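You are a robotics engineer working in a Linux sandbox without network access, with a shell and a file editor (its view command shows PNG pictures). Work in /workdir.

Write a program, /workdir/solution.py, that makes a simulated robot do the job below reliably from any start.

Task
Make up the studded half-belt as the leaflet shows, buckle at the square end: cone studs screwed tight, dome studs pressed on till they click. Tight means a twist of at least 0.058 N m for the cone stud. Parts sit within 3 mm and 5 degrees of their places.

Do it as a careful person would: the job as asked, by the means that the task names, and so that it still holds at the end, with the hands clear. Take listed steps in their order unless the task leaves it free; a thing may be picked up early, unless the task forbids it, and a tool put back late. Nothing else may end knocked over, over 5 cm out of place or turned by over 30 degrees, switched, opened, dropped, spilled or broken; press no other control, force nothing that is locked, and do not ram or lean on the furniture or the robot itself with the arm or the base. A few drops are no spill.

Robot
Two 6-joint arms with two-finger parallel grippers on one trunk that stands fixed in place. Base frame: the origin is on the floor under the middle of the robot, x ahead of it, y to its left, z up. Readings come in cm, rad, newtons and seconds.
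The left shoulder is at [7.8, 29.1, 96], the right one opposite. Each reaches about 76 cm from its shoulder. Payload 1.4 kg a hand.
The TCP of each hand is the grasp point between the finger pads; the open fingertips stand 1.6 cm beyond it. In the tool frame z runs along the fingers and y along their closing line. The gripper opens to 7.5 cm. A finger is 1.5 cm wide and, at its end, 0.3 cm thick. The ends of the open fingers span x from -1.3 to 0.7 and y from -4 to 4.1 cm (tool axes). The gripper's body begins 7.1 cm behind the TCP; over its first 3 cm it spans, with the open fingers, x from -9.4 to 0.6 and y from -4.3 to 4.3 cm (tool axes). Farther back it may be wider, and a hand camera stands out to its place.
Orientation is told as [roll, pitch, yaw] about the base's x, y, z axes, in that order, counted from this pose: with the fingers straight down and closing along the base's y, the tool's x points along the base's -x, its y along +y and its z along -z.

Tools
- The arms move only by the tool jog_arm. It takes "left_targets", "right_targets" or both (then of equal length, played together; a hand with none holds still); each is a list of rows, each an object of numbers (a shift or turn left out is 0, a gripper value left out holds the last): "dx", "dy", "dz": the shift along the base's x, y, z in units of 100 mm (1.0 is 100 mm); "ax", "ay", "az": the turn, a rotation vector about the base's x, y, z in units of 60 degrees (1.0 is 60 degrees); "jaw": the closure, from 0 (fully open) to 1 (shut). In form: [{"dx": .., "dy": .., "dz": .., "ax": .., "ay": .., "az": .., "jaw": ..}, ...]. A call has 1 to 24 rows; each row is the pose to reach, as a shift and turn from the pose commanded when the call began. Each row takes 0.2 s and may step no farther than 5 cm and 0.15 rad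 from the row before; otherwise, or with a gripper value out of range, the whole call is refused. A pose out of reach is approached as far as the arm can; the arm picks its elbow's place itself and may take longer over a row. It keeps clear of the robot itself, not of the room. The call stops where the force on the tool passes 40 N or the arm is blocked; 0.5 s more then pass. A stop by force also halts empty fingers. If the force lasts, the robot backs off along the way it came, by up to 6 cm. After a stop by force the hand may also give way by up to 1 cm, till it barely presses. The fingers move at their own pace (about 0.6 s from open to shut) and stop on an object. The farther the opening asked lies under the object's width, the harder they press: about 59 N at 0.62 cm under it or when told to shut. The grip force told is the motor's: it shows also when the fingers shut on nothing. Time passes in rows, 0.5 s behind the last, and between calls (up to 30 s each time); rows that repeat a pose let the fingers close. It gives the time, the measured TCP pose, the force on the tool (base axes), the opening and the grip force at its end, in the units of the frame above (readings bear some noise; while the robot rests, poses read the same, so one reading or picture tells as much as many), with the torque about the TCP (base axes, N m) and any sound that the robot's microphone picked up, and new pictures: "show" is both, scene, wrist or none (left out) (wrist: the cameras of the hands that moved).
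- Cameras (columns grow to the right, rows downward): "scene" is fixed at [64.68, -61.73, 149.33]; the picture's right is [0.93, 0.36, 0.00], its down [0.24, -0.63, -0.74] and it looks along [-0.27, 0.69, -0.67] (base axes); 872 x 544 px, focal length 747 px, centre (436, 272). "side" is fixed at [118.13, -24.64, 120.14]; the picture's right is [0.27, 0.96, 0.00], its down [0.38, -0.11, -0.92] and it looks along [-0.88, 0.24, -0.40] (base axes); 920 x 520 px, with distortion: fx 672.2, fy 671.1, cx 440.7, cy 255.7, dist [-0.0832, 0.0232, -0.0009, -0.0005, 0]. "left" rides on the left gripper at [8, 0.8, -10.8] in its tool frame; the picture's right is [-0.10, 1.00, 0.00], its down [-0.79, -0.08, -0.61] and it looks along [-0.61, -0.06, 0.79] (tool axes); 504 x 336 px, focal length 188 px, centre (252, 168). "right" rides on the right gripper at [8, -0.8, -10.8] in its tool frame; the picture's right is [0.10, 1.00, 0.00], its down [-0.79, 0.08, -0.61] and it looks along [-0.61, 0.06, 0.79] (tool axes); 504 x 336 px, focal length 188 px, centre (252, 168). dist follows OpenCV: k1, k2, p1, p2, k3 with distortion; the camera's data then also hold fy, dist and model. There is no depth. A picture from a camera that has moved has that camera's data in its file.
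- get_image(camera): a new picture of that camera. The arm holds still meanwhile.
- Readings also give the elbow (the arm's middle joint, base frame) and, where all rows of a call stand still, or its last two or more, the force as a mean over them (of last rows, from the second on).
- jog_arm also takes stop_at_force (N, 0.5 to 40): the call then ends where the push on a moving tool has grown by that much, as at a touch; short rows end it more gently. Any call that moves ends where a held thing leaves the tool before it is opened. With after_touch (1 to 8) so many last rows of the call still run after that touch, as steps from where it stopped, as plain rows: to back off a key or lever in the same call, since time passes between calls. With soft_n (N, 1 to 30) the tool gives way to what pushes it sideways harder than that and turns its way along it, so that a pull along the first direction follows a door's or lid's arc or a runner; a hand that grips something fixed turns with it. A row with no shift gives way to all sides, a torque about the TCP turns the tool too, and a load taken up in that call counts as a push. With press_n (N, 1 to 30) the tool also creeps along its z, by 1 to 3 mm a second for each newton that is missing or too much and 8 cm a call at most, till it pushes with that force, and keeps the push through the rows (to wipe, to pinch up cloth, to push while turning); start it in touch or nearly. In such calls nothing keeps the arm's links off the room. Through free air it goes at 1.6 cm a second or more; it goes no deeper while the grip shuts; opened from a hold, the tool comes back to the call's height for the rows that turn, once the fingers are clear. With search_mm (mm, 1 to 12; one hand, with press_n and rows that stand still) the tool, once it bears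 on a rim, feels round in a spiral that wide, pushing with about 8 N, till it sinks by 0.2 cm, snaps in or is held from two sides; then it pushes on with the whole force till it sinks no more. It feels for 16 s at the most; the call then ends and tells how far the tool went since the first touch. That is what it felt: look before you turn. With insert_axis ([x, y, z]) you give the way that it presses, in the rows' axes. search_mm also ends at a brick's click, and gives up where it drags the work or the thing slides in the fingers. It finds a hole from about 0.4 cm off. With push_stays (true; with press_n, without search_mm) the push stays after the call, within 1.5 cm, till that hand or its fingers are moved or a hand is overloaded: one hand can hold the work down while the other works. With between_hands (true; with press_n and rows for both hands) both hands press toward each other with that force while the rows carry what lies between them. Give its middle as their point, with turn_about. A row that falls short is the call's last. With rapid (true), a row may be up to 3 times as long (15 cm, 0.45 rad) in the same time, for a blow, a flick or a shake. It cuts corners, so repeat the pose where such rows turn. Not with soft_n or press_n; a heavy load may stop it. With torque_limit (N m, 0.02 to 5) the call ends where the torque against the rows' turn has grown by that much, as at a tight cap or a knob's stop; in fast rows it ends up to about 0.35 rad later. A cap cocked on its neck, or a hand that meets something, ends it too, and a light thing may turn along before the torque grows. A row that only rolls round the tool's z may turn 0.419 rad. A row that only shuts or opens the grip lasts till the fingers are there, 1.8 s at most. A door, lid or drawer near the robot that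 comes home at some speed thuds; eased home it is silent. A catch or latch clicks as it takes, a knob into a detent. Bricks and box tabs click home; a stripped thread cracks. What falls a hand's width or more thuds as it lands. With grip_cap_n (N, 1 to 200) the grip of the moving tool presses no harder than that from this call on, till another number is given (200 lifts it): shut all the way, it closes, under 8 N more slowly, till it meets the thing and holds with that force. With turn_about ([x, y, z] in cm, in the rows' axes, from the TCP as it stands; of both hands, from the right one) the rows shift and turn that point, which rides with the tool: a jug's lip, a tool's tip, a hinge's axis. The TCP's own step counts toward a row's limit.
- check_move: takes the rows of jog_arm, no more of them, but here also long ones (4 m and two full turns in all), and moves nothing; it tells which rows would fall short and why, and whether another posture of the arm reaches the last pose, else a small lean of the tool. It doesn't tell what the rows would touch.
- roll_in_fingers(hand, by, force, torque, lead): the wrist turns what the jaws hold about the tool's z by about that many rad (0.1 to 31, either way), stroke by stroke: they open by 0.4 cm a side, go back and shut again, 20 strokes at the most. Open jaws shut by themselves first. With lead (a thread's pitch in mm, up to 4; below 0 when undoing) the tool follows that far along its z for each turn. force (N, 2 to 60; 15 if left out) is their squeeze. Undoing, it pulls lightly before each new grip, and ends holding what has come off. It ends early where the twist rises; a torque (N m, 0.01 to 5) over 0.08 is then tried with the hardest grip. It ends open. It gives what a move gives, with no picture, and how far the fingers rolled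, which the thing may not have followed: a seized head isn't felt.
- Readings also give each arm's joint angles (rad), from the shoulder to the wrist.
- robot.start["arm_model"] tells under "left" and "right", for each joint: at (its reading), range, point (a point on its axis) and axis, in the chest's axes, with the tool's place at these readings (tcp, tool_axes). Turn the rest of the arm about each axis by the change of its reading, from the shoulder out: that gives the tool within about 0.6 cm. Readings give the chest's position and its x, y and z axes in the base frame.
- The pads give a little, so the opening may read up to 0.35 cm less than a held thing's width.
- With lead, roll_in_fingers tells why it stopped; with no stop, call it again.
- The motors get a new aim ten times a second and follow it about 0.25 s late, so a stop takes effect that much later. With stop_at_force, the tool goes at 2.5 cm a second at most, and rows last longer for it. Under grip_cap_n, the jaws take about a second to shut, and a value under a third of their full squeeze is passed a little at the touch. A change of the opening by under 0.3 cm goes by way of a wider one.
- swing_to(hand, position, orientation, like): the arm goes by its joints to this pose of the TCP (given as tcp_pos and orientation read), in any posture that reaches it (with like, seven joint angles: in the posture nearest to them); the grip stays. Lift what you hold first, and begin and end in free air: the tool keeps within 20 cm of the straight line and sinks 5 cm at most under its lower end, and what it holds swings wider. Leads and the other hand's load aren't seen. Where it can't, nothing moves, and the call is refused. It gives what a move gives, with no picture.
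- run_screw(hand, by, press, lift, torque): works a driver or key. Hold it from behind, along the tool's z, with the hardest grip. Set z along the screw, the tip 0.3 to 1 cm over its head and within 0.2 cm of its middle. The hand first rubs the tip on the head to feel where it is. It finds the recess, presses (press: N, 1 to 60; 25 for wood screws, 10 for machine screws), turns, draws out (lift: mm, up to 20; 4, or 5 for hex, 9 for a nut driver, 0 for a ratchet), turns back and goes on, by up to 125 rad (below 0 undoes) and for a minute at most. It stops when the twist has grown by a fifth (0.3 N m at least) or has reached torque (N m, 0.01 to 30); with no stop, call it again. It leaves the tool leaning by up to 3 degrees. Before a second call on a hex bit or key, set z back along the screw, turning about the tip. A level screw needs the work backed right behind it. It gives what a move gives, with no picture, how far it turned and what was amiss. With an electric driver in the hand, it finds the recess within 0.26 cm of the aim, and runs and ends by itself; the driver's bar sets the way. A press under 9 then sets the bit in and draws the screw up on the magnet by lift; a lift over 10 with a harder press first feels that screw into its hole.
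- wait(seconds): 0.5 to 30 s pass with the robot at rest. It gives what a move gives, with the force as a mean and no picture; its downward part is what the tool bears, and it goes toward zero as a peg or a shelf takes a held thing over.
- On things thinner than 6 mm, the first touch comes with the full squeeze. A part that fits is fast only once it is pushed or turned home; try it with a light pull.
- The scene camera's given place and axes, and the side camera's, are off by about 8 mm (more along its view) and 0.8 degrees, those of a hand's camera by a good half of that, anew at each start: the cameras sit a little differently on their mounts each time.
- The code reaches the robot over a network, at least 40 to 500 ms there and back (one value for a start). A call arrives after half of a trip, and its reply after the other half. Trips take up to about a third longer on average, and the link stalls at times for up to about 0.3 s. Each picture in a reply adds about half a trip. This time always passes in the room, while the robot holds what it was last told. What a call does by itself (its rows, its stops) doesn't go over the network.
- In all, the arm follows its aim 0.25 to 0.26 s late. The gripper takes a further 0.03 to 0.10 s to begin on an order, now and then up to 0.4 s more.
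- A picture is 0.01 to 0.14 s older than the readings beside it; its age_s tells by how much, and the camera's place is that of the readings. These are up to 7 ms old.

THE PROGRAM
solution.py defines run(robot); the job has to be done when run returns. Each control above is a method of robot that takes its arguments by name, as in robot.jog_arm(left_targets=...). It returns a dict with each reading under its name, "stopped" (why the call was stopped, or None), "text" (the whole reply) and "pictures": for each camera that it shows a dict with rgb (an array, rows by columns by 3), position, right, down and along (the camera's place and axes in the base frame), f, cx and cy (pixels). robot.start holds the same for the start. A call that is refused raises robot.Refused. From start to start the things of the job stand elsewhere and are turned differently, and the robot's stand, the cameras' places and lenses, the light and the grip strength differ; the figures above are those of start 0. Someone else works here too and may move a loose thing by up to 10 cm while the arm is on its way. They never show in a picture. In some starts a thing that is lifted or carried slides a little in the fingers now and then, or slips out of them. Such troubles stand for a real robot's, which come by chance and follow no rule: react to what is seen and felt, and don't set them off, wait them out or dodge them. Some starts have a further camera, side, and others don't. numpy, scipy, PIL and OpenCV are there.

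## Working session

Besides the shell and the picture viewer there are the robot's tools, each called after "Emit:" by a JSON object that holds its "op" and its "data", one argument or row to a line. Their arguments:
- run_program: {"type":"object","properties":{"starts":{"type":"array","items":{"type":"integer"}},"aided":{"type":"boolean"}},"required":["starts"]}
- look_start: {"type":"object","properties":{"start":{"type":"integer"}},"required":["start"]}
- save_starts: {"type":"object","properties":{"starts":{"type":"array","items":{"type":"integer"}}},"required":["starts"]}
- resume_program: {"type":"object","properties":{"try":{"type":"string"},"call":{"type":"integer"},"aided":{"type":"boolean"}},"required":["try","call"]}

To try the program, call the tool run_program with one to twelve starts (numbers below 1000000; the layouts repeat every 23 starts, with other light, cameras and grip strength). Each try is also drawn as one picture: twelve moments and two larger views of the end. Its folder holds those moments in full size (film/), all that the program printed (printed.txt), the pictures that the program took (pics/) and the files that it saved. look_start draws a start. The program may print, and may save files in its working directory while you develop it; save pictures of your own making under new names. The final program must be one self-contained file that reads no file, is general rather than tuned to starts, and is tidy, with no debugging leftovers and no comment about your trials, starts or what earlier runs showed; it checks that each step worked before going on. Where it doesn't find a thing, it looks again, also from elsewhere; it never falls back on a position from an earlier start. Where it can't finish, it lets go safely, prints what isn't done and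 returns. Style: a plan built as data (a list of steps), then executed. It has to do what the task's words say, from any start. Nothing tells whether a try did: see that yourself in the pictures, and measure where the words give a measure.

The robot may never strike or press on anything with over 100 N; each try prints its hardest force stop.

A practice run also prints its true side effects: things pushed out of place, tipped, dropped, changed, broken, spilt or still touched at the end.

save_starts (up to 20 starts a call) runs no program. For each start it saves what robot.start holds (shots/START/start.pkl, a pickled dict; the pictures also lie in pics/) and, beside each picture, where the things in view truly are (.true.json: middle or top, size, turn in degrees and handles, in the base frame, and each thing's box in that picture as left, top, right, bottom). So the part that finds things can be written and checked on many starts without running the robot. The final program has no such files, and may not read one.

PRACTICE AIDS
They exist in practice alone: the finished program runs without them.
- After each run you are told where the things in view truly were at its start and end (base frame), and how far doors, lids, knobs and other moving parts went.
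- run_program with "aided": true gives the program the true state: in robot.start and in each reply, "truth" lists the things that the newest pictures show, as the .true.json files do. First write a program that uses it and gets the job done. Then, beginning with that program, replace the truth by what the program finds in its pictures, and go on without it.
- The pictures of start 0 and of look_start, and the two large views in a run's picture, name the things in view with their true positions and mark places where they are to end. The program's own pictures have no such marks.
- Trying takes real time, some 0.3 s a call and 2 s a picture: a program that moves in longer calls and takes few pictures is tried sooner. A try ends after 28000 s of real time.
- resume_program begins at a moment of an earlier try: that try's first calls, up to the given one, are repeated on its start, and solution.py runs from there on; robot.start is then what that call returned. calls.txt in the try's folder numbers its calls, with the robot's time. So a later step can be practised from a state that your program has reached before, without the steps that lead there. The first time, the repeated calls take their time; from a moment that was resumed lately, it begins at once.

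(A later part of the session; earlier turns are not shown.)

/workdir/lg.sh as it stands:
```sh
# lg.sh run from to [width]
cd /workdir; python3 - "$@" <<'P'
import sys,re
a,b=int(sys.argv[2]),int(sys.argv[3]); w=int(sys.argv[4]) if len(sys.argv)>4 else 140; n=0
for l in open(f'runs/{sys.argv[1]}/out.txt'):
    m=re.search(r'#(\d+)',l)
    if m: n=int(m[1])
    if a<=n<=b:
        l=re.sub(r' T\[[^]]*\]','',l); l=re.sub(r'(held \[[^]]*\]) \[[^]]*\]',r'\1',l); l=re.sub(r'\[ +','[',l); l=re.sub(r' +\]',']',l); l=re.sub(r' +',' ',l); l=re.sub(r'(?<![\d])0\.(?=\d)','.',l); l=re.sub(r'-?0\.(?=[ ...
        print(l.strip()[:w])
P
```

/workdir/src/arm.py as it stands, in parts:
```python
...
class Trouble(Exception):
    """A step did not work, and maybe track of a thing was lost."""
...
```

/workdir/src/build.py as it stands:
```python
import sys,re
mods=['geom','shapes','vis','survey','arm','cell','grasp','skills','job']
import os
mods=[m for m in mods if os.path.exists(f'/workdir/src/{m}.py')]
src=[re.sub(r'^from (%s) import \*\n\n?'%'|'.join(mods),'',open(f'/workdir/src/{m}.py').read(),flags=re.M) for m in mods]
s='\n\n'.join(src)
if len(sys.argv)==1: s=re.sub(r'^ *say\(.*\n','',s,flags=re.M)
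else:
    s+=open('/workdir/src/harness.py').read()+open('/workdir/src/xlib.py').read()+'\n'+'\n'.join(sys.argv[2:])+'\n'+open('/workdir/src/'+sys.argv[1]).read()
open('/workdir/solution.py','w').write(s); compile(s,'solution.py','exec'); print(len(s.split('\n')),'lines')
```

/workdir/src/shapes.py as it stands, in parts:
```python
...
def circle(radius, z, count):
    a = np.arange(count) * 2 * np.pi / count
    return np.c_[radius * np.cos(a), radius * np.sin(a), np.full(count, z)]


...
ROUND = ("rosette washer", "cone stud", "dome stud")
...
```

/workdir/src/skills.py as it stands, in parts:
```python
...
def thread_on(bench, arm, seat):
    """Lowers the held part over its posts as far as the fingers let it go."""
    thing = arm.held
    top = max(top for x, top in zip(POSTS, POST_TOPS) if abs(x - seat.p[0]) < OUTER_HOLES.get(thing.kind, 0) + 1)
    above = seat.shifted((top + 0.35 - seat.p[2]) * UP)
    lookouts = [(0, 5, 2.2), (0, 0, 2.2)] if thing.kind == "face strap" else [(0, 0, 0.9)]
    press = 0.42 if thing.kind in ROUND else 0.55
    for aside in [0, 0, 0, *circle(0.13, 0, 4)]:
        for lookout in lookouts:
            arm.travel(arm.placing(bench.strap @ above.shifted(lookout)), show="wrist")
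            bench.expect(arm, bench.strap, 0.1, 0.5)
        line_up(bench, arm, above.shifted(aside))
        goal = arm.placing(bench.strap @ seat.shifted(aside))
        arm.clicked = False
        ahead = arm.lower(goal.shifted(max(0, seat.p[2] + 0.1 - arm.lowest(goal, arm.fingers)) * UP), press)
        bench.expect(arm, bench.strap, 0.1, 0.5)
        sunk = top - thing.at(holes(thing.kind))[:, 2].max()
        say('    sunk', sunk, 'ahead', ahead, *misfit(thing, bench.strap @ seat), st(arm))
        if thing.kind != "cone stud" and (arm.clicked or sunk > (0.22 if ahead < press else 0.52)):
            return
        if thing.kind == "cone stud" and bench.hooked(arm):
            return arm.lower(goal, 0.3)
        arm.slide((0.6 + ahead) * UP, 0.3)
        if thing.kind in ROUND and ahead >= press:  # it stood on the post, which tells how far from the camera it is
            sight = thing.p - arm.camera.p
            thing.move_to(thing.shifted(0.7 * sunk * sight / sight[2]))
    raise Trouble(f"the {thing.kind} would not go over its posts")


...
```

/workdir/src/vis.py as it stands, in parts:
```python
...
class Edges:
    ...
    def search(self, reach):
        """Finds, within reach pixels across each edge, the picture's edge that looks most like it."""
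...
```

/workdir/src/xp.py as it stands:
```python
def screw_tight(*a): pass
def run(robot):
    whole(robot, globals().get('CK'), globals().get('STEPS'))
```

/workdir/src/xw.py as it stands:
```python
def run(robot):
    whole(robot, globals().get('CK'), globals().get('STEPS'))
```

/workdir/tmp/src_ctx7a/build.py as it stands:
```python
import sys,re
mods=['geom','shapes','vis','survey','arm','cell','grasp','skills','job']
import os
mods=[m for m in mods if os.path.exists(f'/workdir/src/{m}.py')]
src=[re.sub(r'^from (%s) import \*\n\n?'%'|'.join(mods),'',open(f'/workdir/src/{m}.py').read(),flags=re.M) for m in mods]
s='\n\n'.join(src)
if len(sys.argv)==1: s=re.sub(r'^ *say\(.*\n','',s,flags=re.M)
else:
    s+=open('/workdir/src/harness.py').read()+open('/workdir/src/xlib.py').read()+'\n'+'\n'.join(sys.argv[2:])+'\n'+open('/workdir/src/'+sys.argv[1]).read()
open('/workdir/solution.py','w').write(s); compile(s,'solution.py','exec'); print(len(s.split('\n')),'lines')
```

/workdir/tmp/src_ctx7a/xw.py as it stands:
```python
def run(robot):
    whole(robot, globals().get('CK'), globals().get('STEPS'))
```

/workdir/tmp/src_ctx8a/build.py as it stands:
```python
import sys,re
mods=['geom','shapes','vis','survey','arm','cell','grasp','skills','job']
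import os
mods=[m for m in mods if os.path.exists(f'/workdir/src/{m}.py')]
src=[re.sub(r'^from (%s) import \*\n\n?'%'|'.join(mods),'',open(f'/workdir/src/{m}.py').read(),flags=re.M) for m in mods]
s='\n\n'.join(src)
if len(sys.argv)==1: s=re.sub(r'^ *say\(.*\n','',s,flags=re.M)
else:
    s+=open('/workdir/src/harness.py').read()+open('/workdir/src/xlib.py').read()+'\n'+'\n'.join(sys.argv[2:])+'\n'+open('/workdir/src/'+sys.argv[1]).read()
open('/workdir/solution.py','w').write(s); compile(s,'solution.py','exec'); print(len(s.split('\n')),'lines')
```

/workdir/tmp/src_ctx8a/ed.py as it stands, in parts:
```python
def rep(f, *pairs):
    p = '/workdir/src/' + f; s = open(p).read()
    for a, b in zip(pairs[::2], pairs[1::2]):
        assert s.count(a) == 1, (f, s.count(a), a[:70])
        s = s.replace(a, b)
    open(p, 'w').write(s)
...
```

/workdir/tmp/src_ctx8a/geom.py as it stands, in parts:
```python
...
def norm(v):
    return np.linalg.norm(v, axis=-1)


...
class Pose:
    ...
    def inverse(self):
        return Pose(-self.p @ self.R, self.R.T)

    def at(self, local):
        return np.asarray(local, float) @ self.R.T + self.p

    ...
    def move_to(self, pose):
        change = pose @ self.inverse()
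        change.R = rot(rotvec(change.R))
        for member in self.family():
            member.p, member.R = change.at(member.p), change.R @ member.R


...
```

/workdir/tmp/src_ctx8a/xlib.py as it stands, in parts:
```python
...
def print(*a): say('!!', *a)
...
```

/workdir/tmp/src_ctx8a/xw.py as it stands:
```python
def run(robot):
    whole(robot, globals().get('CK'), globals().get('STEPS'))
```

View /workdir/tmp/m.png

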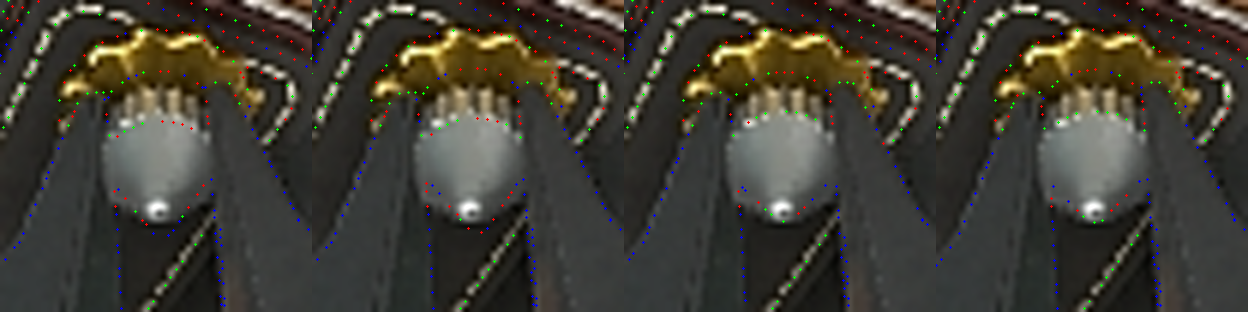

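```bash
cd /workdir/src; cp -r /workdir/src /workdir/tmp/src_ctx9a; cat ed.py; python - <<'E'
from ed import *
rep('skills.py',
'''    press = 0.42 if thing.kind in ROUND else 0.55
    for aside in [0, 0, 0, *circle(0.13, 0, 4)]:
''','''    press, asides = (0.42, [0, 0, 0]) if thing.kind in ROUND else (0.55, [0, 0, 0, *circle(0.13, 0, 4)])
    for aside in asides:
''',
'''        arm.clicked = False
        ahead =''','''        grip, match, arm.clicked = arm.tool.inverse() @ thing, thing.match, False
        ahead =''',
'''        if thing.kind in ROUND and ahead >= press:  # it''','''        if thing.kind in ROUND and (norm(thing.p - arm.tool.at(grip.p)) > 0.15 or thing.match < match - 0.25):
            thing.move_to(arm.tool @ grip)
            raise Trouble(f"the {thing.kind} has tipped in the fingers")
        if thing.kind in ROUND and ahead >= press:  # it''')
E
python build.py xp.py "CK=('048_start218',207)" "STEPS=[9]"
```

```text
def rep(f, *pairs):
    p = '/workdir/src/' + f; s = open(p).read()
    for a, b in zip(pairs[::2], pairs[1::2]):
        assert s.count(a) == 1, (f, s.count(a), a[:70])
        s = s.replace(a, b)
    open(p, 'w').write(s)
def between(f, a, b, new):
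    p = '/workdir/src/' + f; s = open(p).read()
    assert s.count(a) == 1, (f, s.count(a), a)
    i = s.index(a); j = s.index(b, i + 1) if b else len(s)
    open(p, 'w').write(s[:i] + new + s[j:])
1869 lines
```

Emit:
{"op": "resume_program", "data": {
  "try": "048_start218",
  "call": 207,
  "aided": true
}}

```text
start 218: the program ran to its end; ended at 405 s after 25 calls; force stops 0; side effects: none; picture: runs/050_start218/film.png
truly, at the start (base frame, cm): buckle tab middle [28.0, 13.7, 75.5], turned -63.0 degrees; ring tab middle [56.1, -15.8, 75.5], turned 136.0 degrees; filler strip middle [66.6, 6.6, 75.5], turned -53.0 degrees; face strap middle [50.8, 23.4, 75.4], turned -42.0 degrees; rosette washer middle [45.4, 1.6, 75.3], turned -42.0 degrees; rosette washer middle [49.6, -2.2, 75.3], turned -42.0 degrees; cone stud middle [34.3, 2.0, 75.0], turned 112.0 degrees; cone stud middle [38.5, -3.1, 75.0], turned -84.0 degrees; cone stud middle [44.2, -11.8, 75.0], turned -113.0 degrees; cone stud middle [41.2, -8.2, 75.0], turned -11.0 degrees; dome stud middle [35.7, 8.0, 74.6], turned -61.0 degrees; dome stud middle [41.0, 0.5, 74.6], turned -36.0 degrees; dome stud middle [43.6, -3.8, 74.6], turned -39.0 degrees; strap rest middle [28.1, 13.6, 74.6], turned -63.0 degrees; brown box lid flap middle [21.8, 34.1, 74.1], turned to 0.0 degrees (shut 90.0, open 0.0); washer rest middle [47.5, -0.3, 74.6], turned -42.0 degrees
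truly, at the end (base frame, cm): buckle tab middle [44.9, 13.4, 75.1], turned -45.0 degrees; ring tab middle [60.3, -1.7, 75.1], turned 135.0 degrees; filler strip middle [52.8, 5.7, 75.1], turned -45.0 degrees; face strap middle [52.8, 5.6, 75.6], turned -45.0 degrees; rosette washer middle [44.8, 13.5, 75.9], turned -11.0 degrees; rosette washer middle [60.7, -2.2, 75.9], turned -27.0 degrees; cone stud middle [47.8, 10.6, 77.2], turned 127.0 degrees; cone stud middle [44.8, 13.5, 77.5], turned -51.0 degrees; cone stud middle [60.7, -2.3, 77.5], turned -124.0 degrees; cone stud middle [57.7, 0.7, 77.2], turned 3.0 degrees; dome stud middle [35.7, 8.0, 74.6], turned -61.0 degrees; dome stud middle [41.0, 0.5, 74.6], turned -36.0 degrees; dome stud middle [43.6, -3.8, 74.6], turned -39.0 degrees; brown box lid flap middle [21.8, 34.1, 74.1], turned to 0.0 degrees (shut 90.0, open 0.0); brown box left lid wing middle [23.3, 47.1, 74.1], turned to 0.0 degrees (shut 90.0, open 0.0); brown box lid middle [15.9, 40.0, 74.1], turned to 0.0 degrees (shut 90.0, open 0.0)
truly, parts that move: brown box lid flap turns from 90 (shut) to 0 (open) degrees: 0 at the start, 0 to 0 on the way, 0 at the end; brown box left lid wing turns from 90 (shut) to 0 (open) degrees: 0 at the start, 0 to 0 on the way, 0 at the end; brown box lid turns from 90 (shut) to 0 (open) degrees: 0 at the start, 0 to 0 on the way, 0 at the end
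```

```bash
cd /workdir; sh lg.sh 050_start218 205 262 130
```

```text
== cone stud -11.2 #207 t=0 real=157
take Grip left cost .0 pitch 10 roll 0 at [0 0 .75] from [-4.04 -16.45 0] to [-11.25 -.11 3.17] spare 6.5 7.8
#208 l [0 -.02 .17] .1 M.94
#210 l [-.05 .02 .02] .3 M.96
got #212 F[1.7 -.4 -2.7] w1.33 g23.5
#213 l [.04 .01 -.05] .3 M.88 held [-.01 0 0] m=.91 [[-.15 -.09 .31] foot 4.3 tilt 1 yaw -53.0]
#215 l [.03 .01 .01] .1 M.88 held [0 0 0] m=.86 [[-.15 -.11 .32] foot 3.3 tilt 1 yaw -53.0]
#217 l [-.03 .03 -.03] .2 M.88 held [0 0 0] m=.87 [[-.15 -.07 .31] foot 3.4 tilt 1 yaw -53.0]
#224 l [.04 .02 .12] .2 M.94 held [0 0 0] m=.82 [[-.23 -.08 .28] foot 2.5 tilt 0 yaw -52.0]
sunk .59 ahead .38 [.12 .07 .2] [.12 .07 .2] #224 F[1.8 -.5 11.1] w1.29 g21.1
#226 l [-.07 -.03 -.23] .2 M.91 held [0 0 0] m=.83 [[-.14 -.05 .32] foot 2.8 tilt 1 yaw -52.0]
hooked .36 -.01 .83
#231 l [.04 -.06 .01] .2 M.90
seat cone stud .98 [0 0 0] .0 strap [-.16 -.18 0] .26 [[-.06 -.04 .01] foot 2.5 tilt 0 yaw -51.0]
!! The half-belt is made up.
end real=213
```

```bash
cd /workdir; cat > tmp/a2.py <<'E'
import glob,re,numpy as np,sys
np.set_printoptions(precision=2,suppress=True)
rows=[]
for d in sorted(sum([glob.glob(f'runs/{r}_start*') for r in sys.argv[1:]],[])):
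    L=open(d+'/out.txt').read().split('\n'); kind=None; out=[]
    for i,l in enumerate(L):
        if l.startswith('=='): kind=l[3:7]; held=None; first=True
        m=re.search(r'take \w+ (\w+).*pitch (-?\d+).* from \[(.*?)\]',l)
        if m: fr=np.array(m[3].split(),float); side=m[1][0]; first=True
        m=re.search(r'held .*true-est \[(.*?)\]',l)
        if m and not L[i+1].strip().startswith('sunk'): held=np.array(m[1].split(),float)
        m=re.search(r'sunk (\S+) ahead (\S+)',l)
        if m and first and kind in('cone','dome') and held is not None:
            first=False; out.append(f"{kind[0]}{side}{held[2]:+.2f}{'*' if float(m[2])>.41 else ' '}"); rows.append([kind=='cone',*fr[:2],*held,float(m[2])])
    print(d[5:],*out)
r=np.array(rows)
for k in(0,1): print(k,r[r[:,0]==k,3:6].mean(0),r[r[:,0]==k,3:6].std(0))
for lo,hi in((-30,-14),(-14,-11),(-11,-8),(-8,0),(0,30)):
    s=r[(r[:,2]>lo)&(r[:,2]<=hi)]; print(lo,hi,len(s),s[:,5].mean().round(2),s[:,5].std().round(2),(s[:,6]>.41).mean().round(2))
E
python tmp/a2.py 043 046 2>&1 | grep -v Warn
```

```text
  s=r[(r[:,2]>lo)&(r[:,2]<=hi)]; print(lo,hi,len(s),s[:,5].mean().round(2),s[:,5].std().round(2),(s[:,6]>.41).mean().round(2))
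  ret = ret.dtype.type(ret / rcount)
  ret = _var(a, axis=axis, dtype=dtype, out=out, ddof=ddof,
  arrmean = um.true_divide(arrmean, div, out=arrmean,
  ret = ret.dtype.type(ret / rcount)
043_start146 cr-0.03* cl-0.01* cl+0.01* cl+0.14* dl+0.03  dl+0.13  dl+0.20 
043_start150 cr-0.01* cr+0.08* cl+0.05*
043_start201 cr+0.05* cr+0.09* cr+0.15* cr+0.16* dr+0.01* dr+0.11  dr+0.13  dr+0.10 
043_start202 cr+0.04* cr+0.12* cl+0.16* cr+0.13* dr+0.08  dr+0.12  dr+0.02 
043_start203 cr+0.05* cl+0.07* cl+0.05* cl+0.24* dl-0.02  dl-0.09  dl+0.03 
043_start204 cr+0.07* cr-0.00* cl-0.01* cl+0.29*
043_start28 cr+0.12* cr+0.00* cl+0.14* cl+0.06* dr-0.00  dr-0.04  dl+0.04 
043_start47
043_start59 cr+0.00* cr+0.13* cl+0.15* cl+0.15* dr+0.08  dl+0.10  dl-0.02 
043_start6 cr+0.02* cl-0.02* cl+0.14* cl+0.16* dl+0.05  dl+0.08  dl+0.15 
046_start204 cr+0.10*
046_start205 cr+0.02*
046_start206 cl+0.05*
046_start209 cr+0.00*
046_start211 cl+0.13*
046_start213 cr+0.11*
046_start216 cr+0.00* cr+0.72*
046_start217 cr+0.07* cr+0.06*
046_start218 cr+0.01* cr+0.11*
046_start219 cr+0.01* cr-0.08* cl+0.02*
046_start222 cr+0.14* cr-0.00* cl+0.04* cl+0.12*
046_start47 cr+0.04* cr-0.14* cr-0.16* cr-0.13* dr-0.41  dr-0.08* dr-0.26 
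0 [0.01 0.01 0.02] [0.14 0.13 0.13]
1 [-0.04 -0.01  0.07] [0.12 0.08 0.12]
-30 -14 55 0.07 0.13 0.85
-14 -11 17 0.05 0.06 0.41
-11 -8 8 0.04 0.06 0.62
-8 0 3 -0.08 0.24 0.33
0 30 0 nan nan nan
```

```bash
cd /workdir/src; python build.py xw.py
```

```text
1867 lines
```

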